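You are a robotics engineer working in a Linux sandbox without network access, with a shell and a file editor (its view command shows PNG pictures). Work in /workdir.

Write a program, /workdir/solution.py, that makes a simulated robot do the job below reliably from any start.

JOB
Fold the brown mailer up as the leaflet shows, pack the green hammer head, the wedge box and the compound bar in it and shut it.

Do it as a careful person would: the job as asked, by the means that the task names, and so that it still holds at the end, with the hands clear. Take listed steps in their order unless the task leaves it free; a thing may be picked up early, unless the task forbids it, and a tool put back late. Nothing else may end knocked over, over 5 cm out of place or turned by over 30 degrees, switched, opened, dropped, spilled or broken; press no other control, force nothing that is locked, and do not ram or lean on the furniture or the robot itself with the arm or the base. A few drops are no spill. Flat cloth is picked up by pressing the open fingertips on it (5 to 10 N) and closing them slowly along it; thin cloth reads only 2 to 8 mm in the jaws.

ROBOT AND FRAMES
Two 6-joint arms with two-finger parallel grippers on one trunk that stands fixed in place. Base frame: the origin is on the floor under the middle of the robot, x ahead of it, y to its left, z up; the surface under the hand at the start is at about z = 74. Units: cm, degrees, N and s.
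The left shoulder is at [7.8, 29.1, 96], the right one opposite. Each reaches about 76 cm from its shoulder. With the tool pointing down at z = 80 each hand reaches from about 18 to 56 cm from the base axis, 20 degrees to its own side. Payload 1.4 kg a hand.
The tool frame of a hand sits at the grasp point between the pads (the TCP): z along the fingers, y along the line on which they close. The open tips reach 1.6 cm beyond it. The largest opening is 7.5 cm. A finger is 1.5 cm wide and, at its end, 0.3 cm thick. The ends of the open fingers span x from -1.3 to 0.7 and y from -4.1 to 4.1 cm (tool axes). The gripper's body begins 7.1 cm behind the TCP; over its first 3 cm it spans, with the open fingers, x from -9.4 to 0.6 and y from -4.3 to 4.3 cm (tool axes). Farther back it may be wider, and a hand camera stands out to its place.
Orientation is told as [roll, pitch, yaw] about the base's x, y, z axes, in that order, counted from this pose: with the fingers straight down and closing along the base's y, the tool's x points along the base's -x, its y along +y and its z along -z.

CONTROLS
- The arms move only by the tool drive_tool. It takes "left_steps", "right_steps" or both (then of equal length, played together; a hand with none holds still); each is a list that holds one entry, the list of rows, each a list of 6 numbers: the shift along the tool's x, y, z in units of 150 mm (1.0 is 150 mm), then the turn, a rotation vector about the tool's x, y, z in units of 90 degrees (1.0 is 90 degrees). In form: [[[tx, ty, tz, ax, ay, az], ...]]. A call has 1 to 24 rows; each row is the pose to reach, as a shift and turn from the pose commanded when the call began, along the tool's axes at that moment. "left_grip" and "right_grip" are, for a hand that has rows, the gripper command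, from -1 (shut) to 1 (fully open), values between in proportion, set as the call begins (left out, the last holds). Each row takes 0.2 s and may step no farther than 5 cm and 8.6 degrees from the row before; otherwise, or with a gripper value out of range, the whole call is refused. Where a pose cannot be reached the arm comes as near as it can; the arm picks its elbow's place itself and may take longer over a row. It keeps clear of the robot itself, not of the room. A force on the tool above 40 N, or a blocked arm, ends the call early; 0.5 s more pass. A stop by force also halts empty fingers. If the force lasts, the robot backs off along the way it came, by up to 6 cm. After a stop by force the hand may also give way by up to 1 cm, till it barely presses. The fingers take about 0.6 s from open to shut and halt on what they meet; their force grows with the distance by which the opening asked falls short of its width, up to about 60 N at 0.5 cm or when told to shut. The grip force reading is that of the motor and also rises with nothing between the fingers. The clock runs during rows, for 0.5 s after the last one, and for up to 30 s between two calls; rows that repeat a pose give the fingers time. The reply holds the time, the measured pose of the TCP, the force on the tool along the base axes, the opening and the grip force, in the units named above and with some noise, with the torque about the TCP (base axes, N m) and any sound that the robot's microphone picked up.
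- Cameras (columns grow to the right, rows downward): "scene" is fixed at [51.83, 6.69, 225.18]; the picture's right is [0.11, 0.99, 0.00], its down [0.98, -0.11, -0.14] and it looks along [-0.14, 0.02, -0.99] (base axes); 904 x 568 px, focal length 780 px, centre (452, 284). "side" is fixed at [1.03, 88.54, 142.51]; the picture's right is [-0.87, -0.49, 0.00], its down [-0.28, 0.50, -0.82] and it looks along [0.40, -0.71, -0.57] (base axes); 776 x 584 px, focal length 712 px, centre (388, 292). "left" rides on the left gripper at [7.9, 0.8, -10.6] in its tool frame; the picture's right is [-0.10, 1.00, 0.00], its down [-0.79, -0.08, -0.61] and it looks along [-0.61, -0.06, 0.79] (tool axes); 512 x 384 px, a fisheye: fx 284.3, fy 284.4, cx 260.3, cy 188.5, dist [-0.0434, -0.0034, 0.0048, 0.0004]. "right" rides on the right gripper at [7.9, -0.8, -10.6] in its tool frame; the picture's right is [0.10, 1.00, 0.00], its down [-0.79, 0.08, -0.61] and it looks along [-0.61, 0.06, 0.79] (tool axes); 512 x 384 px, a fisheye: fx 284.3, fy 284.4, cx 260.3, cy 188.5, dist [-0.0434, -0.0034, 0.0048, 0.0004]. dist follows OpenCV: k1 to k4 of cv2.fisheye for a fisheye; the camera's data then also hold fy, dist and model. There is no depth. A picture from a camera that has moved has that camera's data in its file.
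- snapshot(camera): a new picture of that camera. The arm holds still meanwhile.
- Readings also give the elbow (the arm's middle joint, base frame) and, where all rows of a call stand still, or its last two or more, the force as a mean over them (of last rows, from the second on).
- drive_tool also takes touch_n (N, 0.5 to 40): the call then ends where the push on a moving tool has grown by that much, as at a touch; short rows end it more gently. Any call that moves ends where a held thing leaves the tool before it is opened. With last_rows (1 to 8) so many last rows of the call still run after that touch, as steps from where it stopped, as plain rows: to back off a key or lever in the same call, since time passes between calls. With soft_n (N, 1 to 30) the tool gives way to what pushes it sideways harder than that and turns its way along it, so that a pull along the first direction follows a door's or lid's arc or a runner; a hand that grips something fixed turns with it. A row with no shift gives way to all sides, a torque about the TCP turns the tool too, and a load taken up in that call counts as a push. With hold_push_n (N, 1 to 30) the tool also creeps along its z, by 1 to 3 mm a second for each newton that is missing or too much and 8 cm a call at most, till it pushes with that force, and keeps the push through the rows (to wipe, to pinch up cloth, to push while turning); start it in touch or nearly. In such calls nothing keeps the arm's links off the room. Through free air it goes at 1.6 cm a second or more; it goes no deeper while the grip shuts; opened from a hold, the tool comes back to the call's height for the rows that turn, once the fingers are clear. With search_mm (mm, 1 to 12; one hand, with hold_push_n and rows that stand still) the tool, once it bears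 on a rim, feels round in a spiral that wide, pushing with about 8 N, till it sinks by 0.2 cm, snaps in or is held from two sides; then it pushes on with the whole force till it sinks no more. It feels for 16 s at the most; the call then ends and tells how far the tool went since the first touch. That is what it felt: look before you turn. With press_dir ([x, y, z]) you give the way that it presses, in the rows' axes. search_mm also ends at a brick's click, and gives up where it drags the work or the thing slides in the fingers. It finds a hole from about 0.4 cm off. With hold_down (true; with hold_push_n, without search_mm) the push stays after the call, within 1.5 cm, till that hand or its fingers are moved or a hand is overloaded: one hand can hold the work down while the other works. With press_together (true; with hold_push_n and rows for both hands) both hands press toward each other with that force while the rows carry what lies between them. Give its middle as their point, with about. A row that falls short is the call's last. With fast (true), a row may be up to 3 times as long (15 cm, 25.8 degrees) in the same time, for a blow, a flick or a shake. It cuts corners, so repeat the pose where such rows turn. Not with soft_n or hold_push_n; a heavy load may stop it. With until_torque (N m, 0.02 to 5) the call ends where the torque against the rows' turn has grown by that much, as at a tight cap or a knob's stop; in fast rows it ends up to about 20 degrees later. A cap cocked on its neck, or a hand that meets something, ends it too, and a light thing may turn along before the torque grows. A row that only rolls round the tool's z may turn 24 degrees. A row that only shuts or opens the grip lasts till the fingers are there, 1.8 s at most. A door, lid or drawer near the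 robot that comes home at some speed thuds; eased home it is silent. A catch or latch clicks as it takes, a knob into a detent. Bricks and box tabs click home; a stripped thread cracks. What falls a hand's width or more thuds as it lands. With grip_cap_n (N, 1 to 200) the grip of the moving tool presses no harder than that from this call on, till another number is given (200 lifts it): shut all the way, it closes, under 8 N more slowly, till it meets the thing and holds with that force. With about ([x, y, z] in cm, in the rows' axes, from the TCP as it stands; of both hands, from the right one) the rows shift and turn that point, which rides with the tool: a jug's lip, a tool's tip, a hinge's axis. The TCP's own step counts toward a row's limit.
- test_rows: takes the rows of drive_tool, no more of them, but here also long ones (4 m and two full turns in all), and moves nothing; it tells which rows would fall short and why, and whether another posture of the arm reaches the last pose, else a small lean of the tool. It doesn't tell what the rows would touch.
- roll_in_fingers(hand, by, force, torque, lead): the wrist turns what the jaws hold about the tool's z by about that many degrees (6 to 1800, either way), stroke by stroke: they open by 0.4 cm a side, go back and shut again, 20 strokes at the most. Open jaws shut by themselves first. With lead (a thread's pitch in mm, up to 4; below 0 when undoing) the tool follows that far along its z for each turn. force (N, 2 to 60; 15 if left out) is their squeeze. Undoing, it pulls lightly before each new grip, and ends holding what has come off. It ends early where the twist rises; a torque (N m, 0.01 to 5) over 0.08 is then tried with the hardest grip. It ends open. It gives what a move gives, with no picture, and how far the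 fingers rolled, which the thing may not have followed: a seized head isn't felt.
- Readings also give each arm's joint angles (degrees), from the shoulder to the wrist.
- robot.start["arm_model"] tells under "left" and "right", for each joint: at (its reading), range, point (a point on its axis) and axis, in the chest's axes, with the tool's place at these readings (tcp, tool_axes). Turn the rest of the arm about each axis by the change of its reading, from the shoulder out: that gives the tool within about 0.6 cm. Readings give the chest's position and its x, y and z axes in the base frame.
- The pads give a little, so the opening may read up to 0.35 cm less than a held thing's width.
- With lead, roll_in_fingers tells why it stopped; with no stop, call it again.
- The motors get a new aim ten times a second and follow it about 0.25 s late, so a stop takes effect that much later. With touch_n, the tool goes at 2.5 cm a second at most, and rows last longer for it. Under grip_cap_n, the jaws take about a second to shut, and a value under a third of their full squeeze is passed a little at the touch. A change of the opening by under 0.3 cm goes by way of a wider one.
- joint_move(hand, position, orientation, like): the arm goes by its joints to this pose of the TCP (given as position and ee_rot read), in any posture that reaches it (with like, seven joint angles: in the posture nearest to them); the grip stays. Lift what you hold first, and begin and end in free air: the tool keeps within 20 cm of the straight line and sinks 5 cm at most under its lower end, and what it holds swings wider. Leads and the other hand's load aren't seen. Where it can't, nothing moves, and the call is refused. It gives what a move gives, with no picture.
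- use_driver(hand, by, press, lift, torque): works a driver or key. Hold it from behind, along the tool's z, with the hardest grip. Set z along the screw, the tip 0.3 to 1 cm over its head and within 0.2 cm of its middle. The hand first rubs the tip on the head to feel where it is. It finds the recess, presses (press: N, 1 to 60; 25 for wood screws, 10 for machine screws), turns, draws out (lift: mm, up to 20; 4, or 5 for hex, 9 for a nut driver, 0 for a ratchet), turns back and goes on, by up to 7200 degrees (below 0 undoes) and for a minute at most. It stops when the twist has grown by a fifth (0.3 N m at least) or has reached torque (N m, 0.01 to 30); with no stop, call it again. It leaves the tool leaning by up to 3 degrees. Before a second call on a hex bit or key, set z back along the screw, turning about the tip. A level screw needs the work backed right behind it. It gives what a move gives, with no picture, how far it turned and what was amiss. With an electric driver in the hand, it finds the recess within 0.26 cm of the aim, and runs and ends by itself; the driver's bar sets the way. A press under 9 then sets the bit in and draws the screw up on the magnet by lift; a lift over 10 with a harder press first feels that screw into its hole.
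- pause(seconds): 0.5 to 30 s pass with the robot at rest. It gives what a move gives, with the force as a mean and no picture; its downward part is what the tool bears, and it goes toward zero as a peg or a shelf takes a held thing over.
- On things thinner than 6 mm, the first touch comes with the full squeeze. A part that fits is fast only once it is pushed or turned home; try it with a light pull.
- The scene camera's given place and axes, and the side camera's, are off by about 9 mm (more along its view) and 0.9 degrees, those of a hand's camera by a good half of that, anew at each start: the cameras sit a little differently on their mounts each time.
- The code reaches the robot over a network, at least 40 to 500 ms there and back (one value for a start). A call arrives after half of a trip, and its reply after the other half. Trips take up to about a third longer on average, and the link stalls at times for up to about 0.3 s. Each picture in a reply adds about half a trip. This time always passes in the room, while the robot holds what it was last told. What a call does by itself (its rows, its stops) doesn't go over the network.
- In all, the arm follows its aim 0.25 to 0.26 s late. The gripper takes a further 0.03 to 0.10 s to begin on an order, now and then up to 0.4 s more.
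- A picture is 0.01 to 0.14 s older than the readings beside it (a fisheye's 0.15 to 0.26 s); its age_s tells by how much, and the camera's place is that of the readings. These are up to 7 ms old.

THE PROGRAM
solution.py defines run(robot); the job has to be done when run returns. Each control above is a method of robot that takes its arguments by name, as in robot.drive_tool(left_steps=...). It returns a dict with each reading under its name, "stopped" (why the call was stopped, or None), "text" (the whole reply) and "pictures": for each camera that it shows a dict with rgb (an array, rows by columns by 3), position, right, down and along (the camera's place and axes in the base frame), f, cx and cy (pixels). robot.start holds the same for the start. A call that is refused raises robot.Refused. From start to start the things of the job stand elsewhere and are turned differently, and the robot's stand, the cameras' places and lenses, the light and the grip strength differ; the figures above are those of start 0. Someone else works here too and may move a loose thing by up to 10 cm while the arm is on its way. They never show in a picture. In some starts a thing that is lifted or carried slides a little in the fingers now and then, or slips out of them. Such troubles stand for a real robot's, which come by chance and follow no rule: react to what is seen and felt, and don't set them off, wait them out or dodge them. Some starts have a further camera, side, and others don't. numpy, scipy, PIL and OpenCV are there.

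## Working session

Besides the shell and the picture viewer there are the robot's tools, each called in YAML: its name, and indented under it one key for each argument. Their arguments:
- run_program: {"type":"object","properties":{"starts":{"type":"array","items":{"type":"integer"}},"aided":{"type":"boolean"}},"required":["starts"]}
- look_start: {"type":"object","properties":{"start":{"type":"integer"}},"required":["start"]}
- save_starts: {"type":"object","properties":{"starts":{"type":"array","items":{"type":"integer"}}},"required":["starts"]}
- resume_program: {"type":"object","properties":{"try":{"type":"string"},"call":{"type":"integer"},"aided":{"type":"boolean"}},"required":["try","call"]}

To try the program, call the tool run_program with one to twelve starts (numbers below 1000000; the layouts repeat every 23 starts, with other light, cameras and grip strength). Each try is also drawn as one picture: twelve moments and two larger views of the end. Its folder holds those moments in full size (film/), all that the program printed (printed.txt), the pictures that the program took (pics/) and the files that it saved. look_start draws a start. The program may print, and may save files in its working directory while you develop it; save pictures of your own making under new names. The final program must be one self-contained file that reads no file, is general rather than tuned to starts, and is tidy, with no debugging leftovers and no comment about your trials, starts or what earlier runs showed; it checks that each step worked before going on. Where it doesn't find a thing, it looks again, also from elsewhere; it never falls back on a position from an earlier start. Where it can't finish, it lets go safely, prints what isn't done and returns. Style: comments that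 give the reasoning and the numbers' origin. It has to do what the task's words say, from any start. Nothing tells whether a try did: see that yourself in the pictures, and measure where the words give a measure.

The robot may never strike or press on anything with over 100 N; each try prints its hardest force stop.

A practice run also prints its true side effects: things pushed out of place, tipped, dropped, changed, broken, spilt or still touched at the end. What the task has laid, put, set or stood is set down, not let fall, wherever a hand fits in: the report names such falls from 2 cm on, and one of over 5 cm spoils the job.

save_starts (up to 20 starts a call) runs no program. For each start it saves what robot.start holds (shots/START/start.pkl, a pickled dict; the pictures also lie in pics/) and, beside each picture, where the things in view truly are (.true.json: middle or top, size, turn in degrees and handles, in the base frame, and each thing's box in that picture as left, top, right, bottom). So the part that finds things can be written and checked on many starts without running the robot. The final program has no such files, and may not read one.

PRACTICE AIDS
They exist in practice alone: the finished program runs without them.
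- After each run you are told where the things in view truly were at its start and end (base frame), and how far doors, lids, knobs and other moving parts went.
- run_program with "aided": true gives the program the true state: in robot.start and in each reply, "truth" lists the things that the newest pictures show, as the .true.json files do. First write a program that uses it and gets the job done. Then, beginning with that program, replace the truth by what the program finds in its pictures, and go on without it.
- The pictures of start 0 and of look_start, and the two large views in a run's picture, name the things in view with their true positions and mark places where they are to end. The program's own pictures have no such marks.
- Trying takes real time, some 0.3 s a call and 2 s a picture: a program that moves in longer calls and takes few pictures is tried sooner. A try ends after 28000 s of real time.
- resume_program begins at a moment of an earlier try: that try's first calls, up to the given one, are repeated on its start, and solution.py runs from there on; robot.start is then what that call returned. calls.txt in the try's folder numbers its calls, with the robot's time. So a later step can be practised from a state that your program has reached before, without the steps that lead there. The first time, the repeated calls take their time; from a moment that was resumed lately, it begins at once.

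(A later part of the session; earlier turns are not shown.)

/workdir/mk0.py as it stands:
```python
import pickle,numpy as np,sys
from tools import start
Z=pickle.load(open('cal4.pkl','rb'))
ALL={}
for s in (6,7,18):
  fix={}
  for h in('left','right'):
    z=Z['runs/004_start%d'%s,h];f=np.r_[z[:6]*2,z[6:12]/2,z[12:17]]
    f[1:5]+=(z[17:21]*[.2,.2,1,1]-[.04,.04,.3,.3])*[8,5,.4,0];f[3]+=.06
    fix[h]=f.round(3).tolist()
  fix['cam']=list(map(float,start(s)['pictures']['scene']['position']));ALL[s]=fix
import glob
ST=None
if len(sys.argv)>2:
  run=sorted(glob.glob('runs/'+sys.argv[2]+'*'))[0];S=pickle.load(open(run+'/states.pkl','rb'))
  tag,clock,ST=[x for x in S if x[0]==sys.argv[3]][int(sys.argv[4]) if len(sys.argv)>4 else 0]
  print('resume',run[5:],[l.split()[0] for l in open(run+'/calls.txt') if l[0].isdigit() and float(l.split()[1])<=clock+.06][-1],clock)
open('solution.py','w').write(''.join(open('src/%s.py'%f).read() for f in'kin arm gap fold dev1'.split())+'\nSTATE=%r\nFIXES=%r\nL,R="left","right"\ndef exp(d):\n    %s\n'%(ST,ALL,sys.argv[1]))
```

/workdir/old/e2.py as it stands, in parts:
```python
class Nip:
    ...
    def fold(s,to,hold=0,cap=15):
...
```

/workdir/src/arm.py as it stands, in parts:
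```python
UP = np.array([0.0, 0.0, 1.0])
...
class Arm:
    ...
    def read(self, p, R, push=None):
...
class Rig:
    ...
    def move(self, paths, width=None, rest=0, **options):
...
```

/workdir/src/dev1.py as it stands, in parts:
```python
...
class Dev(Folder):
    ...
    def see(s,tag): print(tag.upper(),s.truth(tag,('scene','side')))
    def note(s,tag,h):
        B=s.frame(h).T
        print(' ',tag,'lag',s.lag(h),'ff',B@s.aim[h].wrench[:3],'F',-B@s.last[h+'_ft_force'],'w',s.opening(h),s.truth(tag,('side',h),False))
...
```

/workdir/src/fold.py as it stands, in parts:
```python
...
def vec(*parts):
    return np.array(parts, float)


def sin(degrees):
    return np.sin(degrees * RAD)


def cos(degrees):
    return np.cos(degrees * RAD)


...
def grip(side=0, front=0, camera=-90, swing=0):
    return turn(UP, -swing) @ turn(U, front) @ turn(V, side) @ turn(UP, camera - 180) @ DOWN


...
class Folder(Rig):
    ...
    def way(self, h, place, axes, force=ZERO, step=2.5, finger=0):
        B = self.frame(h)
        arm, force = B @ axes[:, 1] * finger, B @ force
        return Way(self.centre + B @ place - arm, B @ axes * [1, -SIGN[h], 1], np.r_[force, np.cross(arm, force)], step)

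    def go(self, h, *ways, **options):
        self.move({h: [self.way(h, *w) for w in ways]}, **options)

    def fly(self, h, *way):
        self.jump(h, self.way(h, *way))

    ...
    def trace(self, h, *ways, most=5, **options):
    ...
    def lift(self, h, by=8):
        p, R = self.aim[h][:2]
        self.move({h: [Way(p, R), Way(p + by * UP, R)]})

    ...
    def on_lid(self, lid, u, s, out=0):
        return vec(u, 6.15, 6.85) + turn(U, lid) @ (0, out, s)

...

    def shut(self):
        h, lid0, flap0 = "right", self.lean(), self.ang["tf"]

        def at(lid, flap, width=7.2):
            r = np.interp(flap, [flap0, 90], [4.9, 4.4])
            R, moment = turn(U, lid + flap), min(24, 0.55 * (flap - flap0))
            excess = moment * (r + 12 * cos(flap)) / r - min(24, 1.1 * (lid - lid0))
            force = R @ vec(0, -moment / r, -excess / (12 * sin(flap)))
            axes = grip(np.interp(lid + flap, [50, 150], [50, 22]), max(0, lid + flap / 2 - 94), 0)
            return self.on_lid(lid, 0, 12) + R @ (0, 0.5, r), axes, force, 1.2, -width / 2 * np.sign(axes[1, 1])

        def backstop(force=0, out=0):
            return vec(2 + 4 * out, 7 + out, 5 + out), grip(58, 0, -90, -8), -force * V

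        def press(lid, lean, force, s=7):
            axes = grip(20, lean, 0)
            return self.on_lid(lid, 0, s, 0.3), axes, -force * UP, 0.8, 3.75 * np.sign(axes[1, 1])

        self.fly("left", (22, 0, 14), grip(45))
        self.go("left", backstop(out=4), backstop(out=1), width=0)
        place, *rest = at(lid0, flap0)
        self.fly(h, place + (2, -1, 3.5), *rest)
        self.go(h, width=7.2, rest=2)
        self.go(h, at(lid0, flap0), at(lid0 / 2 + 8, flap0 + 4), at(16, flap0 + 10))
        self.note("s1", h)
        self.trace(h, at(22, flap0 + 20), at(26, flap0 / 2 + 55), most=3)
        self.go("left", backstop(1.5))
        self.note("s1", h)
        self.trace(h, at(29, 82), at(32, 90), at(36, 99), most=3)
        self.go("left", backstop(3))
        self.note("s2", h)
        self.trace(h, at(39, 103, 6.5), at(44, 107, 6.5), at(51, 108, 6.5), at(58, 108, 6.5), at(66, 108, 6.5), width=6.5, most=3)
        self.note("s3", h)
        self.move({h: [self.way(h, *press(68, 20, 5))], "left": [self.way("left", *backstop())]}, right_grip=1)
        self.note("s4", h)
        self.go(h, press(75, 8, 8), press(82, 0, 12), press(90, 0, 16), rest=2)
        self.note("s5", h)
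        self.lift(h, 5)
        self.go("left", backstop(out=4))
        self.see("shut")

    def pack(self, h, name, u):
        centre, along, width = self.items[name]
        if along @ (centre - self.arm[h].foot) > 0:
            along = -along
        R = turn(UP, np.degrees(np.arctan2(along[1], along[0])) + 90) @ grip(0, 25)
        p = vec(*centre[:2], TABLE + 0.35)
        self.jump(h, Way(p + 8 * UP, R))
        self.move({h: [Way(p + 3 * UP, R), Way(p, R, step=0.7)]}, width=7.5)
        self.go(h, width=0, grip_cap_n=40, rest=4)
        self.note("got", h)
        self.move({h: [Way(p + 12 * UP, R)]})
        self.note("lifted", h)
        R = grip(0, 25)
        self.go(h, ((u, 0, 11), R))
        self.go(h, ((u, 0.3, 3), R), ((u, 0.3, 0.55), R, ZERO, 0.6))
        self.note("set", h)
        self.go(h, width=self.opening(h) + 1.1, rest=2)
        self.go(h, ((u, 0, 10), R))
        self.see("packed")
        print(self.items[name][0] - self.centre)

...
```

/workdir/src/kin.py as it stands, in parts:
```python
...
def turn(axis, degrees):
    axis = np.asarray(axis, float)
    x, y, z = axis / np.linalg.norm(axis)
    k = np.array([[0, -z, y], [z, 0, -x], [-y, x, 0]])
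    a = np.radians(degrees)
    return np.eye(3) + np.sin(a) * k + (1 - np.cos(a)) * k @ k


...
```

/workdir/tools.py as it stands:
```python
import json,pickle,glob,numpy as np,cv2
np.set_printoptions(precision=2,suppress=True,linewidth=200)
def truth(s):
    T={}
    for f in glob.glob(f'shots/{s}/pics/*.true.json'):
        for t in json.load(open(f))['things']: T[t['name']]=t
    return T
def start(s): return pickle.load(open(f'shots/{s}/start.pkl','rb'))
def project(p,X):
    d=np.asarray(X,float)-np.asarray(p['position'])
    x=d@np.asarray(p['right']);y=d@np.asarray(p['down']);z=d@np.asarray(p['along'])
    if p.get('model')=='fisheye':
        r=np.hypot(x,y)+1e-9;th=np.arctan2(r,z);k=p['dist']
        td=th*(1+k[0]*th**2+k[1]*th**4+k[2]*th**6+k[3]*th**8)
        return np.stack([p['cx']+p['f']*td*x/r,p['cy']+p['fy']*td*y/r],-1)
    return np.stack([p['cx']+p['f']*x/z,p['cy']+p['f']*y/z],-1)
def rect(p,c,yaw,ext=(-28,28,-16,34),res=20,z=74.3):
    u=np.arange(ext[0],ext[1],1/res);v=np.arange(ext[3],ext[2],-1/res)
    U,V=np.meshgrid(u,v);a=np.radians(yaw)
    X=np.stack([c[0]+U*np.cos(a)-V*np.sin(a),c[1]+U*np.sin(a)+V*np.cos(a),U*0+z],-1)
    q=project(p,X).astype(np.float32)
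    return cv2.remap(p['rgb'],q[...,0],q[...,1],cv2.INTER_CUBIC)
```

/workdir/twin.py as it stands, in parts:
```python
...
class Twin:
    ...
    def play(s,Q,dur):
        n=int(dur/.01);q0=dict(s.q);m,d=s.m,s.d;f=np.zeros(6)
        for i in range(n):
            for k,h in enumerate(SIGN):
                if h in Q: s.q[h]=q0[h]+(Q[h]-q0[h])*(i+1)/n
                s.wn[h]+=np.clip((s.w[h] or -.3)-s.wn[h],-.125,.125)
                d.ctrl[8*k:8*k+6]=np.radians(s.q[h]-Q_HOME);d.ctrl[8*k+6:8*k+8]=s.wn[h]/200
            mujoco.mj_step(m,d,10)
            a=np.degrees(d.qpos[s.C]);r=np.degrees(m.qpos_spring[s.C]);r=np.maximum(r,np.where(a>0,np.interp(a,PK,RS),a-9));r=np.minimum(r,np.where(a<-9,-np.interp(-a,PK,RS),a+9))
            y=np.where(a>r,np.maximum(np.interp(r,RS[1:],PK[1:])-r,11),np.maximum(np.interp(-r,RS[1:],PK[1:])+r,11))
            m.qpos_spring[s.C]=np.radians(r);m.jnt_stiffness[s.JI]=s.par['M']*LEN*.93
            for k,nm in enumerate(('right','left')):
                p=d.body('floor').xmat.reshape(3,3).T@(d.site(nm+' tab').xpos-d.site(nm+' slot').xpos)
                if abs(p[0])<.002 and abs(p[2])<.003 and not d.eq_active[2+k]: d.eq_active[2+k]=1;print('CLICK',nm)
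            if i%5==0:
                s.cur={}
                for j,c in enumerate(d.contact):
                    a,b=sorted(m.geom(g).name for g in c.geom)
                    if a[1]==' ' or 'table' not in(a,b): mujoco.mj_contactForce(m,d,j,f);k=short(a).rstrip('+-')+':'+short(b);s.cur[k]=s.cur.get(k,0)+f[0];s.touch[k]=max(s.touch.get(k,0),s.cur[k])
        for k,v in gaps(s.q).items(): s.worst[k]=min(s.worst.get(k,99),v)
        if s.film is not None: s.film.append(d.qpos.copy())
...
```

resume_program:
  try: "042_start18"
  call: 471
  aided: true

```text
start 18: the program ran to its end; ended at 604 s after 44 calls; force stops 0; side effects: post box front is still touched; post box lid is still touched; picture: runs/046_start18/film.png
truly, at the start (base frame, cm): brown mailer middle [37.3, -3.6, 74.1], turned -98.0 degrees; green hammer head middle [37.7, 41.1, 75.1], turned 177.0 degrees; brown mailer inside top [37.7, -3.7, 74.3], turned -98.0 degrees; wedge box middle [49.4, -35.2, 74.9], turned -61.0 degrees; compound bar middle [31.2, -35.1, 74.9], turned -4.0 degrees; brown mailer left front ear middle [29.7, 10.3, 74.1], turned to -0.0 degrees (shut 90.0, open 0.0); brown mailer left outer wall middle [39.1, 10.0, 74.1], turned to 0.0 degrees (shut 90.0, open 0.0); brown mailer left wall top middle [39.6, 13.6, 74.1], turned to 0.0 degrees (shut 90.0, open 0.0); brown mailer front wall middle [27.9, -2.3, 74.1], turned to 0.0 degrees (shut 90.0, open 0.0); brown mailer left inner wall middle [40.1, 17.2, 74.1], turned to 0.0 degrees (shut 90.0, open 0.0); brown mailer left back ear middle [48.3, 7.8, 74.1], turned to 0.0 degrees (shut 90.0, open 0.0); brown mailer back wall middle [46.7, -4.9, 74.1], turned to -0.0 degrees (shut 90.0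, open 0.0); brown mailer right front ear middle [26.3, -15.0, 74.1], turned to -0.0 degrees (shut 90.0, open 0.0); brown mailer right outer wall middle [35.4, -17.2, 74.1], turned to 0.0 degrees (shut 90.0, open 0.0); brown mailer left lid wing middle [57.6, 5.4, 74.1], turned to 0.0 degrees (shut 90.0, open 0.0); brown mailer lid middle [56.0, -6.2, 74.1], turned to -0.0 degrees (shut 90.0, open 0.0)
truly, at the end (base frame, cm): brown mailer middle [39.3, 0.3, 74.2], turned -91.0 degrees; green hammer head middle [39.6, 4.6, 75.4], turned 89.0 degrees; brown mailer inside top [39.7, 0.3, 74.3], turned -91.0 degrees; wedge box middle [38.5, -0.6, 75.2], turned -6.0 degrees; compound bar middle [31.2, -35.1, 74.9], turned -4.0 degrees; brown mailer left front ear middle [35.8, 10.4, 77.6], turned to 89.5 degrees (shut 90.0, open 0.0); brown mailer tuck flap middle [42.2, 0.2, 95.2], turned to 29.4 degrees (shut 90.0, open 0.0); brown mailer left inner wall middle [39.5, 9.9, 77.6], turned to 96.0 degrees (shut 90.0, open 0.0); brown mailer left outer wall middle [39.5, 10.6, 77.5], turned to 89.6 degrees (shut 90.0, open 0.0); brown mailer left wall top middle [39.5, 10.3, 80.9], turned to 83.4 degrees (shut 90.0, open 0.0); brown mailer right lid wing middle [42.0, -9.0, 86.6], turned to 90.3 degrees (shut 90.0, open 0.0); brown mailer front wall middle [32.9, 0.4, 77.5], turned to 85.1 degrees (shut 90.0, open 0.0); brown mailer lid middle [44.6, 0.2, 86.8], turned to 5.4 degrees (shut 90.0, open 0.0); brown mailer left lid wing middle [42.3, 9.4, 86.6], turned to 90.9 degrees (shut 90.0, open 0.0); brown mailer right wall top middle [39.1, -9.7, 80.9], turned to 81.4 degrees (shut 90.0, open 0.0); brown mailer back wall middle [45.4, 0.2, 77.5], turned to 91.1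 degrees (shut 90.0, open 0.0)
truly, parts that move: brown mailer left front ear turns from 90 (shut) to 0 (open) degrees: -0 at the start, -0 to 89.5 on the way, 89.5 at the end; brown mailer left outer wall turns from 90 (shut) to 0 (open) degrees: 0 at the start, 0 to 89.6 on the way, 89.6 at the end; brown mailer left wall top turns from 90 (shut) to 0 (open) degrees: 0 at the start, 0 to 83.4 on the way, 83.4 at the end; brown mailer front wall turns from 90 (shut) to 0 (open) degrees: 0 at the start, 0 to 85.6 on the way, 85.1 at the end; brown mailer left inner wall turns from 90 (shut) to 0 (open) degrees: 0 at the start, 0 to 97.3 on the way, 96 at the end; brown mailer left back ear turns from 90 (shut) to 0 (open) degrees: 0 at the start, 0 to 0 on the way, 0 at the end; brown mailer back wall turns from 90 (shut) to 0 (open) degrees: -0 at the start, -0 to 91.1 on the way, 91.1 at the end; brown mailer right front ear turns from 90 (shut) to 0 (open) degrees: -0 at the start, -0 to 89.5 on the way, 89.5 at the end
 t566 (39.3 0.2 -89 0) bw=86 fw=86 llw=91 rbe=90 rfe=90 riw=98 rlw=90 row=90 rwt=81 tf=38
-6 [-0.1 -0.3  0.3] [-0.1 -0.1  0.1] t581 (39.6 0.5 -90 0) bw 3.0 85.7
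0 [ 0.3 -0.9  0.7] [-0.1 -0.4  0.1] t583 (39.6 0.5 -90 0) bw 6.8 85.7
5 [ 0.7 -1.6  1.1] [-0.1 -0.7  0.2] t584 (39.6 0.5 -90 0) bw 9.2 86.2
10 [ 0.7 -1.9  1.1] [-0.1 -0.9  0.1] t586 (39.6 0.5 -90 0) bw 9.6 88.3
15 [ 1.  -3.1  1.4] [-0.1 -1.5 -0.1] t587 (39.5 0.4 -90 0) bw 9.6 89.2
20 [ 1.2 -4.2  1.5] [-0.1 -2.1 -0.3] t589 (39.5 0.4 -90 0) bw 9.6 90.1
25 [ 0.8 -4.8  0.6] [-0.2 -2.7 -0.8] t590 (39.5 0.4 -90 0) bw 9.5 90.8
30 [ 0.5 -5.7  0.1] [-0.2 -3.4 -1.2] t592 (39.4 0.3 -91 0) bw 9.4 91.1
   >> the left forearm leant on something, up to 4 N
35 [ 0.4 -6.8 -0.4] [-0.2 -4.2 -1.8] t593 (39.4 0.3 -91 0) bw 9.7 91.1
   >> the left forearm leant on something, up to 5 N
40 [ 0.1 -7.7 -1.2] [-0.3 -4.9 -2.3] t594 (39.4 0.3 -91 0) bw 9.9 91.1
   >> the left forearm leant on something, up to 6 N
45 [-0.4 -8.4 -2.2] [-0.3 -5.7 -3. ] t596 (39.3 0.3 -91 0) bw 10.1 91.1
   >> the left forearm leant on something, up to 7 N
50 [-0.9 -8.9 -3.4] [-0.2 -6.4 -3.8] t597 (39.3 0.3 -91 0) bw 10.2 91.1
   >> the left forearm leant on something, up to 7 N
40 [-0.4 -7.3 -1.5] [-0.4 -4.8 -2.3] t599 (39.3 0.3 -91 0) bw 10.5 91.1
   >> the left forearm leant on something, up to 4 N
30 [-0.3 -4.9 -0.4] [-0.4 -3.1 -1.1] t600 (39.3 0.3 -91 0) bw 10.5 91.1
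20 [-0.4 -2.2 -0.1] [-0.3 -1.4 -0.4] t602 (39.3 0.3 -91 0) bw 9.6 91.1
10 [-0.2 -0.7 -0. ] [-0.2 -0.4 -0.1] t603 (39.3 0.3 -91 0) bw 5.4 91.1
```

```bash
cd /workdir; python3 - <<'E'
s=open('twin.py').read()
s=s.replace("m.jnt_stiffness[s.JI]=s.par['M']*LEN*.93","m.jnt_stiffness[s.JI]=s.par['M']*LEN*np.interp(abs(r),[0,6,20,75],[.45,.85,.95,.85])/np.radians(y)")
open('twin.py','w').write(s)
E
python3 mk0.py "d.verbose=1;d.take_front(R,86);d.carry(R,(39.3,0),-90);d.leave_front(R);d.park(R);d.see('');d.shut()"; for m in .25 .4 .6; do python3 dry.py load=ready muf=$m mut=.4 kg=.25 set=tf:38 view=0,70,10| cut -c1-150|tail -n +5 | head -18; done
```

```text
FAIL ValueError('out of reach left [51.4 18.8 83.8]') [('shut', 675), ('go', 285), ('move', 189), ('between', 179), ('read', 124)]
FAIL t247 (40 -0.3 -91 0) 
        lfe:lwt=5/5 | 
real 2 s
FAIL ValueError('out of reach left [51.3 18.9 83.8]') [('shut', 675), ('go', 285), ('move', 189), ('between', 179), ('read', 124)]
FAIL t247 (39.9 -0.2 -91 0) 
        lfe:lwt=4/4 | 
real 2 s
FAIL ValueError('out of reach left [51.3 18.9 83.8]') [('shut', 675), ('go', 285), ('move', 189), ('between', 179), ('read', 124)]
FAIL t247 (39.9 -0.2 -91 0) 
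        lfe:lwt=4/4 | 
real 2 s
```

```bash
cd /workdir; sed -i 's/return vec(2 + 4 \* out, 7 + out, 5 + out), grip(58, 0, -90, -8), -force \* V/return vec(3 + 4 * out, 7 + min(out, 1.5), 5 + out), grip(58, 0, -90, -4), -force * V/' src/fold.py; python3 mk0.py "d.verbose=1;d.take_front(R,86);d.carry(R,(38,0),-90);d.leave_front(R);d.park(R);d.see('');d.shut()"; for m in .25 .4 .6; do python3 dry.py load=ready muf=$m mut=.4 kg=.25 set=tf:38 view=0,70,10| cut -c1-130|tail -n +5 | head -16; done
```

```text
  s1 lag [ 0.1  0.4 -0.2] ff [ 0.  -1.4 -0.6] F [ 0.2 -3.1 -2.2] w 7.2 t254 (38.6 -0.3 -91 0) bw=91 l=15 tf=47
        R f0:tf=2/1 bw:lwt=1/1 lfe:lwt=4/3 | 
     . [ 0.1  0.1 -0.1] [ 0.  -0.2 -2.3]
     . [-0.1 -0.7 -0.2] [ 0.1  1.7 -4.3]
  s1 lag [-0.1 -0.7 -0.2] ff [ 0.1  1.7 -4.3] F [-0.6  0.7 -4. ] w 7.2 t257 (38.6 -0.3 -91 0) l=33 tf=52
        L f0:bw=1/1 R f0:tf=4/4 bw:lwt=1/1 lfe:lwt=3/3 | 
     . [-0.1 -1.1 -0.2] [-0.   2.6 -4.7]
     . [-0.1 -0.4 -0. ] [-0.1  1.7 -4.3]
     . [ 0.  -0.1 -0.1] [-0.2  1.7 -4. ]
  s2 lag [ 0.  -0.1 -0.1] ff [-0.2  1.7 -4. ] F [-1.8  3.  -3.4] w 7.21 t260 (38.6 -0.3 -91 0) l=55 tf=41
        L f0:bw=3/3 R f0:tf=4/4 bw:lwt=2/1 lfe:lwt=3/3 | 
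     . [-0.1 -2.9 -0.4] [ 0.   3.5 -4.4]
     . [ 0.  -2.1 -0.5] [-0.1  1.1 -3.2]
     . [ 0.3 -2.4 -1.1] [-0.1  1.6 -2.8]
     . [ 0.5 -2.5 -1.5] [ 0.   1.9 -2.6]
     . [ 0.4 -2.2 -1.7] [ 0.1  2.2 -2.1]
  s1 lag [ 0.1  0.4 -0.2] ff [ 0.  -1.4 -0.6] F [ 0.2 -3.1 -2.1] w 7.2 t254 (38.5 -0.1 -91 0) bw=91 l=15 tf=47
        R f0:tf=2/1 bw:lwt=1/1 lfe:lwt=4/3 | 
     . [ 0.1  0.3 -0.1] [ 0.  -0.2 -2.3]
     . [ 0.1  0.1 -0.3] [-0.   2.  -4.5]
  s1 lag [ 0.1  0.1 -0.3] ff [-0.   2.  -4.5] F [-1.1  2.7 -5.1] w 7.21 t257 (38.5 -0.1 -91 0) l=24 tf=70
        L f0:bw=1/1 R f0:tf=6/5 bw:lwt=1/1 lfe:lwt=3/2 | 
     . [ 0.1  0.2 -0.3] [-0.   2.6 -4.7]
     . [ 0.1  0.1 -0. ] [-0.2  3.4 -5.4]
     . [ 0.1 -0.1 -0.1] [-0.1  3.8 -5.3]
  s2 lag [ 0.1 -0.1 -0.1] ff [-0.1  3.8 -5.3] F [-1.4  4.9 -4.6] w 7.22 t260 (38.5 -0.1 -91 0) l=34 tf=99
        L f0:bw=2/2 R f0:tf=7/6 bw:lwt=1/1 lfe:lwt=2/0 | 
     . [ 0.1 -0.3 -0.4] [ 0.   3.5 -4.4]
     . [0.1 0.  0. ] [-0.1  3.9 -4.8]
     . [ 0.1 -0.3 -0. ] [ 0.1  4.4 -4.2]
     . [-0.1 -2.5 -1.1] [ 0.4  4.3 -3.1]
     . [-0.1 -2.3 -1.4] [ 0.2  2.3 -2. ]
  s1 lag [ 0.1  0.3 -0.1] ff [ 0.  -1.4 -0.6] F [ 0.2 -3.2 -2. ] w 7.2 t254 (38.5 -0.1 -91 0) bw=91 l=16 tf=46
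        R f0:tf=1/1 bw:lwt=1/1 lfe:lwt=4/3 | 
     . [ 0.1  0.2 -0.1] [ 0.  -0.2 -2.3]
     . [ 0.1  0.1 -0.3] [-0.1  2.  -4.5]
  s1 lag [ 0.1  0.1 -0.3] ff [-0.1  2.  -4.5] F [-1.1  2.6 -5.1] w 7.21 t257 (38.5 -0.1 -91 0) l=24 tf=72
        L f0:bw=1/1 R f0:tf=5/5 bw:lwt=1/1 lfe:lwt=3/3 | 
     . [ 0.1  0.2 -0.3] [-0.   2.6 -4.7]
     . [ 0.1 -0.  -0. ] [-0.2  3.3 -5.4]
     . [ 0.1 -0.1 -0.1] [-0.1  3.7 -5.1]
  s2 lag [ 0.1 -0.1 -0.1] ff [-0.1  3.7 -5.1] F [-1.5  4.7 -4.4] w 7.21 t260 (38.5 -0.1 -91 0) l=33 tf=99
        L f0:bw=2/2 R f0:tf=7/6 bw:lwt=1/1 lfe:lwt=3/1 | 
     . [ 0.1 -0.3 -0.4] [ 0.   3.5 -4.4]
     . [ 0.1 -0.1  0. ] [-0.2  3.9 -4.8]
     . [ 0.1 -0.1  0. ] [ 0.   4.2 -4.1]
     . [ 0.1 -0.1 -0.1] [ 0.3  4.4 -3.1]
     . [ 0.1 -0.1 -0. ] [ 0.5  4.6 -2.3]
```

```bash
cd /workdir; python3 - <<'E'
s=open('src/fold.py').read()
a=s.index("    def shut(self");b=s.index("    def pack(")
s=s[:a]+'''    def shut(self):
        h, lid0, flap0 = "right", self.lean(), self.ang["tf"]

        def at(lid, flap, width=7.2):
            r = np.interp(flap, [70, 105], [4.7, 4.2])
            R, moment = turn(U, lid + flap), min(24, 0.55 * (flap - flap0))
            excess = moment * (r + 12 * cos(flap)) / r - min(36, 1.3 * (lid - lid0))
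            reach = r * sin(flap) - 0.45 * cos(flap) + 0.35
            lean = max(0, lid - np.degrees(np.arccos(min(1, reach / width))))
            if flap < 100:
                force = R @ vec(0, -moment / r, -excess / (12 * sin(flap)))
            else:
                force = -moment / r * R @ V + excess / 8 * turn(U, lid) @ V
            axes = grip(np.interp(lid + flap, [50, 130], [50, 25]), lean, 0)
            return self.on_lid(lid, 0, 12) + R @ (0, 0.45, r), axes, force, 1.2, -width / 2 * np.sign(axes[1, 1])

        def backstop(force=0, out=0):
            return vec(3 + 4 * out, 7 + min(out, 1.5), 5 + out), grip(58, 0, -90, -4), -force * V

        def press(lid, lean, force, s=7):
            axes = grip(20, lean, 0)
            return self.on_lid(lid, 0, s, 0.3), axes, -force * UP, 0.8, 3.75 * np.sign(axes[1, 1])

        self.fly("left", (22, 0, 14), grip(45))
        self.go("left", backstop(out=4), backstop(out=1), width=0)
        place, *rest = at(lid0, flap0)
        self.fly(h, place + (2, -1, 3.5), *rest)
        self.go(h, width=7.2, rest=2)
        self.go(h, at(lid0, flap0), at(lid0 / 2 + 8, flap0 + 4), at(15, flap0 + 12))
        self.trace(h, at(21, flap0 + 24), at(22, flap0 / 2 + 58), at(22, 92), most=3)
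        self.note("s1", h)
        self.go(h, at(23, 102, 5.4), width=5.4)
        self.note("s1", h)
        self.go("left", backstop(1))
        self.trace(h, at(30, 107, 5.4), at(38, 108, 5.4), most=3)
        self.note("s2", h)
        self.go("left", backstop(2.5))
        self.trace(h, at(44, 108, 6), at(51, 108, 6), at(56, 108, 6), width=6, most=3)
        self.note("s2", h)
        self.trace(h, at(61, 108, 6), at(67, 108, 6), most=3)
        self.note("s3", h)
        self.move({h: [self.way(h, *press(69, 24, 5))], "left": [self.way("left", *backstop())]}, right_grip=1)
        self.note("s4", h)
        self.go(h, press(75, 8, 8), press(82, 0, 12), press(90, 0, 16), rest=2)
        self.note("s5", h)
        self.lift(h, 5)
        self.go("left", backstop(out=4))
        self.see("shut")

'''+s[b:]
open('src/fold.py','w').write(s)
E
python3 mk0.py "d.verbose=1;d.take_front(R,86);d.carry(R,(38,0),-90);d.leave_front(R);d.park(R);d.see('');d.shut()"; for m in .35; do python3 dry.py load=ready muf=$m mut=.4 kg=.25 set=tf:38 view=0,70,10| cut -c1-130|tail -n +5 ; done;python3 mk0.py "d.verbose=1;d.see('');d.shut();d.park(L);d.park(R);d.robot.pause(seconds=5);d.see('end')" 042 ready
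```

```text
     . [0.2 0.8 0. ] [ 0.  -1.  -2.7]
     . [-0.   0.4 -0.1] [ 0.2  1.4 -4.8]
     . [-0.  1.  0.] [-0.1  2.5 -6.1]
  s1 lag [-0.  1.  0.] ff [-0.1  2.5 -6.1] F [-1.9  5.4 -6. ] w 7.22 t257 (38.5 -0.1 -91 0) bw=91 l=30 tf=74
        R f0:tf=8/8 bw:lwt=1/1 lfe:lwt=4/1 | 
  s1 lag [-0.1  2.   0.7] ff [-0.   0.2 -5.9] F [ 0.2  2.7 -5.3] w 5.42 t258 (39.2 -0.2 -90 0) l=39 tf=66
        R f0:tf=8/6 bw:lwt=1/0 lfe:lwt=1/1 | 
     . [-0.1  2.2  0.7] [ 0.   0.7 -5.9]
     . [-0.4  1.4  0.8] [ 0.3  3.5 -5.4]
  s2 lag [-0.4  1.4  0.8] ff [ 0.3  3.5 -5.4] F [ 1.1  3.3 -5.2] w 5.42 t261 (39.6 -0.3 -89 0) l=52 tf=70
        L f0:bw=7/3 R f0:tf=7/7 bw:lwt=1/1 lfe:lwt=1/0 | 
     . [-0.5  1.5  0.9] [ 0.   2.1 -5.6]
     . [-0.5  1.1  0.9] [ 0.1  3.9 -4.3]
     . [ 0.1 -2.4 -1. ] [ 0.1  5.1 -3.1]
  s2 lag [ 0.1 -2.4 -1. ] ff [ 0.1  5.1 -3.1] F [ 0.1  1.5 -1.7] w 6.0 t264 (39.2 -0.3 -87 0) l=71 tf=39
        L f0:bw=5/3 R f0:lid=4/0 R f0:tf=7/0 bw:lwt=1/1 | 
     . [-0.1 -2.2 -0.8] [-0.   3.6 -4.7]
     . [-0.1 -1.4 -0.7] [ 0.3  1.3 -3.1]
  s3 lag [-0.1 -1.4 -0.7] ff [ 0.3  1.3 -3.1] F [ 1.3 -2.6 -2.8] w 5.99 t265 (38.5 -0.5 -86 0) l=85
        L f0:bw=2/1 R f0:lid=5/3 bw:lwt=2/2 fw:tf=2/0 | 
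  s4 lag [ 0.1 -1.7 -1.5] ff [ 0.  0. -5.] F [-2.9 -2.4 -7.7] w 7.47 t266 (38.5 -0.5 -86 0) tf=33
        L f0:bw=1/0 R f0:lid=8/8 bw:lwt=2/2 fw:tf=4/4 | 
  s5 lag [-0.8  1.  -0.4] ff [  0.   0. -16.] F [ -0.7   1.7 -20. ] w 7.49 t268 (38.5 -0.5 -86 0) l=87 tf=20
        R f0:lid=20/19 bw:lwt=2/1 fw:tf=9/9 | 
SHUT t272 (38.5 -0.5 -86 0) l=61 tf=33
        R f0:lid=19/0 R f0:tf=2/1 bw:lwt=1/1 fw:tf=9/0 | 
real 9 s
resume 042_start18 471 565.7
```

resume_program:
  try: "042_start18"
  call: 471
  aided: true

```text
start 18: the program ran to its end; ended at 603 s after 39 calls; force stops 1, the hardest at 40 N; side effects: post box does not stay where it was left; picture: runs/047_start18/film.png
truly, at the start (base frame, cm): brown mailer middle [37.3, -3.6, 74.1], turned -98.0 degrees; green hammer head middle [37.7, 41.1, 75.1], turned 177.0 degrees; brown mailer inside top [37.7, -3.7, 74.3], turned -98.0 degrees; wedge box middle [49.4, -35.2, 74.9], turned -61.0 degrees; compound bar middle [31.2, -35.1, 74.9], turned -4.0 degrees; brown mailer left front ear middle [29.7, 10.3, 74.1], turned to -0.0 degrees (shut 90.0, open 0.0); brown mailer left outer wall middle [39.1, 10.0, 74.1], turned to 0.0 degrees (shut 90.0, open 0.0); brown mailer left wall top middle [39.6, 13.6, 74.1], turned to 0.0 degrees (shut 90.0, open 0.0); brown mailer front wall middle [27.9, -2.3, 74.1], turned to 0.0 degrees (shut 90.0, open 0.0); brown mailer left inner wall middle [40.1, 17.2, 74.1], turned to 0.0 degrees (shut 90.0, open 0.0); brown mailer left back ear middle [48.3, 7.8, 74.1], turned to 0.0 degrees (shut 90.0, open 0.0); brown mailer back wall middle [46.7, -4.9, 74.1], turned to -0.0 degrees (shut 90.0, open 0.0); brown mailer right front ear middle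 [26.3, -15.0, 74.1], turned to -0.0 degrees (shut 90.0, open 0.0); brown mailer right outer wall middle [35.4, -17.2, 74.1], turned to 0.0 degrees (shut 90.0, open 0.0); brown mailer left lid wing middle [57.6, 5.4, 74.1], turned to 0.0 degrees (shut 90.0, open 0.0); brown mailer lid middle [56.0, -6.2, 74.1], turned to -0.0 degrees (shut 90.0, open 0.0)
truly, at the end (base frame, cm): brown mailer middle [38.7, -0.1, 74.1], turned -91.0 degrees; green hammer head middle [38.9, 4.2, 75.4], turned 88.0 degrees; brown mailer inside top [39.1, -0.1, 74.3], turned -91.0 degrees; wedge box middle [37.8, -1.1, 75.2], turned -6.0 degrees; compound bar middle [31.2, -35.1, 74.9], turned -4.0 degrees; brown mailer lid middle [38.8, -0.1, 80.6], turned to 91.2 degrees (shut 90.0, open 0.0); brown mailer back wall middle [44.8, -0.2, 77.5], turned to 91.0 degrees (shut 90.0, open 0.0); brown mailer tuck flap middle [32.8, 0.0, 77.4], turned to 88.3 degrees (shut 90.0, open 0.0); brown mailer front wall middle [32.2, 0.0, 77.5], turned to 83.5 degrees (shut 90.0, open 0.0); brown mailer left lid wing middle [38.9, 9.0, 78.1], turned to 91.0 degrees (shut 90.0, open 0.0); brown mailer left wall top middle [38.9, 9.9, 80.9], turned to 82.1 degrees (shut 90.0, open 0.0); brown mailer left inner wall middle [38.8, 9.5, 77.6], turned to 97.3 degrees (shut 90.0, open 0.0); brown mailer left outer wall middle [38.9, 10.2, 77.5], turned to 89.6 degrees (shut 90.0, open 0.0); brown mailer right wall top middle [38.6, -10.1, 80.9], turned to 81.5 degrees (shut 90.0, open 0.0); brown mailer right lid wing middle [38.7, -9.3, 78.1], turned to 90.4 degrees (shut 90.0, open 0.0); brown mailer right front ear middle [34.8, -10.1, 77.7], turned to 89.9 degrees (shut 90.0, open 0.0)
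truly, parts that move: brown mailer left front ear turns from 90 (shut) to 0 (open) degrees: -0 at the start, -0 to 89.5 on the way, 89.5 at the end; brown mailer left outer wall turns from 90 (shut) to 0 (open) degrees: 0 at the start, 0 to 89.6 on the way, 89.6 at the end; brown mailer left wall top turns from 90 (shut) to 0 (open) degrees: 0 at the start, 0 to 82.1 on the way, 82.1 at the end; brown mailer front wall turns from 90 (shut) to 0 (open) degrees: 0 at the start, 0 to 85.6 on the way, 83.5 at the end; brown mailer left inner wall turns from 90 (shut) to 0 (open) degrees: 0 at the start, 0 to 97.3 on the way, 97.3 at the end; brown mailer left back ear turns from 90 (shut) to 0 (open) degrees: 0 at the start, 0 to 0 on the way, 0 at the end; brown mailer back wall turns from 90 (shut) to 0 (open) degrees: -0 at the start, -0 to 91.2 on the way, 91 at the end; brown mailer right front ear turns from 90 (shut) to 0 (open) degrees: -0 at the start, -0 to 89.9 on the way, 89.9 at the end
 t566 (39.3 0.2 -89 0) bw=86 fw=86 llw=91 rbe=90 rfe=90 riw=98 rlw=90 row=90 rwt=81 tf=38
     . [0.1 0.1 0.1] [ 0.  -0.8 -2.7]
     . [0.1 0.1 0.3] [ 0.3  0.7 -4.4]
     . [0.  0.1 0.3] [ 0.7  1.1 -4.6]
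  s1 lag [0.  0.1 0.3] ff [ 0.7  1.1 -4.6] F [-0.9  2.6 -2.7] w 7.25 t582 (39.3 0.2 -89 0) bw=91 fw=86 l=21 lfe=90 liw=97 llw=91 low=90 lwt=82 rbe=90 rfe=90 riw=98 rlw=90 row=90 rwt=82 tf=91
  s1 lag [0.2 0.5 0.5] ff [ 0.   0.2 -5.9] F [ 1.2 -1.7 -4.4] w 5.46 t584 (39.3 0.2 -89 0) l=23 tf=99
     . [ 0.1 -0.1  0.4] [-0.   0.7 -5.9]
     . [-0.  -0.5 -0. ] [ 0.4  1.2 -4.8]
  s2 lag [-0.  -0.5 -0. ] ff [ 0.4  1.2 -4.8] F [ 1.4 -1.9 -5.1] w 5.38 t588 (39.2 0.2 -89 0) l=34 tf=111
     . [-0.  -0.8 -0.4] [-0.   2.1 -5.6]
     . [-0.  -0.8 -0. ] [-0.3  2.1 -5.6]
     . [ 0.1 -0.6 -0. ] [-0.   1.3 -4.4]
  s2 lag [ 0.1 -0.6 -0. ] ff [-0.   1.3 -4.4] F [ 2.8 -2.4 -2.5] w 6.02 t594 (39.2 0.2 -89 0) l=50 tf=115
     . [-0.1 -0.9 -0.1] [-0.   3.6 -4.7]
     . [-0.  -0.8 -0.2] [ 0.4  2.3 -2.9]
  s3 lag [-0.  -0.8 -0.2] ff [ 0.4  2.3 -2.9] F [ 1.  -1.4 -2.2] w 6.02 t597 (39.2 0.2 -89 0) l=60
  s4 lag [ 0.1 -1.  -0.4] ff [ 0.  0. -5.] F [-1.5 -0.3 -3.2] w 7.5 t599 (39.2 0.1 -89 0) l=57 tf=105
   >> stopped in row 7 (right hand): the force on the tool passed its limit at 40 N (the readings are from after the stop); the commanded pose is now the measured one
FAIL Stopped('stopped in row 7 (right hand): the force on the tool passed its limit at 40 N (the readings [('shut', 699), ('go', 285), ('move', 214)]
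FAIL t602 (38.7 -0.1 -91 0) fw=84 l=91 tf=88
```

```bash
cd /workdir; python3 - <<'E'
s=open('src/fold.py').read()
s=s.replace("min(24, 0.55 * (flap - flap0))","min(20, 0.5 * (flap - flap0))").replace("min(36, 1.3 * (lid - lid0))","np.interp(lid, [lid0, 22, 45], [0, 33, 46])")
s=s.replace("press(69, 24, 5)","press(71, 24, 7)").replace("at(61, 108, 6), at(67, 108, 6)","at(62, 108, 6), at(68, 108, 6)")
s=s.replace("self.go(h, press(75, 8, 8), press(82, 0, 12), press(90, 0, 16), rest=2)","self.go(h, press(76, 10, 9), press(83, 0, 10), press(90, 0, 11), rest=2)").replace("-force * UP, 0.8, 3.75","-force * UP, 0.5, 3.75")
open('src/fold.py','w').write(s)
E
python3 mk0.py "d.verbose=1;d.see('');d.shut();d.park(L);d.park(R);d.robot.pause(seconds=20);d.see('end')" 042 ready
```

```text
resume 042_start18 471 565.7
```

resume_program:
  try: "042_start18"
  call: 471
  aided: true

```text
start 18: the program ran to its end; ended at 633 s after 48 calls; force stops 0; side effects: none; picture: runs/048_start18/film.png
truly, at the start (base frame, cm): brown mailer middle [37.3, -3.6, 74.1], turned -98.0 degrees; green hammer head middle [37.7, 41.1, 75.1], turned 177.0 degrees; brown mailer inside top [37.7, -3.7, 74.3], turned -98.0 degrees; wedge box middle [49.4, -35.2, 74.9], turned -61.0 degrees; compound bar middle [31.2, -35.1, 74.9], turned -4.0 degrees; brown mailer left front ear middle [29.7, 10.3, 74.1], turned to -0.0 degrees (shut 90.0, open 0.0); brown mailer left outer wall middle [39.1, 10.0, 74.1], turned to 0.0 degrees (shut 90.0, open 0.0); brown mailer left wall top middle [39.6, 13.6, 74.1], turned to 0.0 degrees (shut 90.0, open 0.0); brown mailer front wall middle [27.9, -2.3, 74.1], turned to 0.0 degrees (shut 90.0, open 0.0); brown mailer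 left inner wall middle [40.1, 17.2, 74.1], turned to 0.0 degrees (shut 90.0, open 0.0); brown mailer left back ear middle [48.3, 7.8, 74.1], turned to 0.0 degrees (shut 90.0, open 0.0); brown mailer back wall middle [46.7, -4.9, 74.1], turned to -0.0 degrees (shut 90.0, open 0.0); brown mailer right front ear middle [26.3, -15.0, 74.1], turned to -0.0 degrees (shut 90.0, open 0.0); brown mailer right outer wall middle [35.4, -17.2, 74.1], turned to 0.0 degrees (shut 90.0, open 0.0); brown mailer left lid wing middle [57.6, 5.4, 74.1], turned to 0.0 degrees (shut 90.0, open 0.0); brown mailer lid middle [56.0, -6.2, 74.1], turned to -0.0 degrees (shut 90.0, open 0.0)
truly, at the end (base frame, cm): brown mailer middle [38.2, -0.4, 74.1], turned -91.0 degrees; green hammer head middle [38.5, 4.0, 75.4], turned 89.0 degrees; brown mailer inside top [38.6, -0.4, 74.3], turned -91.0 degrees; wedge box middle [37.5, -1.3, 75.2], turned -6.0 degrees; compound bar middle [31.2, -35.1, 74.9], turned -4.0 degrees; brown mailer right wall top middle [38.1, -10.5, 80.9], turned to 81.5 degrees (shut 90.0, open 0.0); brown mailer left wall top middle [38.4, 9.6, 80.9], turned to 82.1 degrees (shut 90.0, open 0.0); brown mailer right front ear middle [34.4, -10.4, 77.6], turned to 89.5 degrees (shut 90.0, open 0.0); brown mailer left front ear middle [34.6, 9.6, 77.6], turned to 89.5 degrees (shut 90.0, open 0.0); brown mailer right outer wall middle [38.1, -10.8, 77.5], turned to 89.6 degrees (shut 90.0, open 0.0); brown mailer right inner wall middle [38.1, -10.1, 77.7], turned to 97.8 degrees (shut 90.0, open 0.0); brown mailer right lid wing middle [38.2, -9.6, 78.1], turned to 90.4 degrees (shut 90.0, open 0.0); brown mailer left outer wall middle [38.4, 9.9, 77.5], turned to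 89.6 degrees (shut 90.0, open 0.0); brown mailer left inner wall middle [38.3, 9.2, 77.6], turned to 97.2 degrees (shut 90.0, open 0.0); brown mailer left lid wing middle [38.4, 8.7, 78.1], turned to 91.0 degrees (shut 90.0, open 0.0); brown mailer right back ear middle [41.5, -10.5, 77.3], turned to 89.6 degrees (shut 90.0, open 0.0)
truly, parts that move: brown mailer left front ear turns from 90 (shut) to 0 (open) degrees: -0 at the start, -0 to 89.5 on the way, 89.5 at the end; brown mailer left outer wall turns from 90 (shut) to 0 (open) degrees: 0 at the start, 0 to 89.6 on the way, 89.6 at the end; brown mailer left wall top turns from 90 (shut) to 0 (open) degrees: 0 at the start, 0 to 82.1 on the way, 82.1 at the end; brown mailer front wall turns from 90 (shut) to 0 (open) degrees: 0 at the start, 0 to 85.6 on the way, 83.8 at the end; brown mailer left inner wall turns from 90 (shut) to 0 (open) degrees: 0 at the start, 0 to 97.3 on the way, 97.2 at the end; brown mailer left back ear turns from 90 (shut) to 0 (open) degrees: 0 at the start, 0 to 0 on the way, 0 at the end; brown mailer back wall turns from 90 (shut) to 0 (open) degrees: -0 at the start, -0 to 91.1 on the way, 91.1 at the end; brown mailer right front ear turns from 90 (shut) to 0 (open) degrees: -0 at the start, -0 to 89.5 on the way, 89.5 at the end
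 t566 (39.3 0.2 -89 0) bw=86 fw=86 llw=91 rbe=90 rfe=90 riw=98 rlw=90 row=90 rwt=81 tf=38
     . [0.2 0.2 0.2] [ 0.  -0.8 -2.5]
     . [ 0.1 -0.  -0. ] [ 0.6  0.6 -3.7]
     . [0.1 0.2 0.1] [ 0.7  0.8 -4.1]
  s1 lag [0.1 0.2 0.1] ff [ 0.7  0.8 -4.1] F [-0.1  0.1 -3.4] w 7.25 t582 (39.3 0.2 -89 0) bw=91 fw=86 l=21 lfe=90 liw=97 llw=91 low=90 lwt=82 rbe=90 rfe=90 riw=98 rlw=90 row=90 rwt=82 tf=88
  s1 lag [0.2 0.6 0.2] ff [-0.  -0.2 -5.1] F [-1.1  2.1 -3.3] w 5.45 t584 (39.3 0.2 -89 0) l=24 tf=95
     . [0.1 0.6 0.2] [-0.  -0.2 -5.4]
     . [0.1 0.3 0.2] [ 0.3  0.5 -5.4]
  s2 lag [0.1 0.3 0.2] ff [ 0.3  0.5 -5.4] F [ 2.9 -2.9 -5.1] w 5.36 t589 (39.2 0.2 -89 0) l=39 tf=102
     . [-0.1  0.3  0.5] [ 0.   0.3 -6. ]
     . [-0.2  0.1  0.6] [ 0.2  1.  -5. ]
     . [-0.2  0.1  0.4] [ 0.6  1.  -3.4]
  s2 lag [-0.2  0.1  0.4] ff [ 0.6  1.  -3.4] F [ 2.7 -1.6 -2.1] w 6.02 t594 (39.2 0.2 -89 0) l=58 tf=104
     . [-0.2  0.1  0.7] [-0.   2.1 -5.6]
     . [-0.2  0.   0.5] [ 0.7  1.6 -3.1]
  s3 lag [-0.2  0.   0.5] ff [ 0.7  1.6 -3.1] F [ 3.  -2.1 -1.2] w 6.02 t597 (39.2 0.2 -89 0) l=71
  s4 lag [ 0.  -0.2  0.2] ff [ 0.  0. -7.] F [-2.1  2.3 -5.8] w 7.5 t599 (39.2 0.1 -89 0) fw=84 l=69 tf=99
  s5 lag [-0.6  0.5  0.3] ff [  0.   0. -11.] F [ -1.3   1.6 -13. ] w 7.49 t603 (38.2 -0.4 -91 0) l=91 tf=88
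SHUT t607 (38.2 -0.4 -91 0) 
END t611 (38.2 -0.4 -91 0)
```

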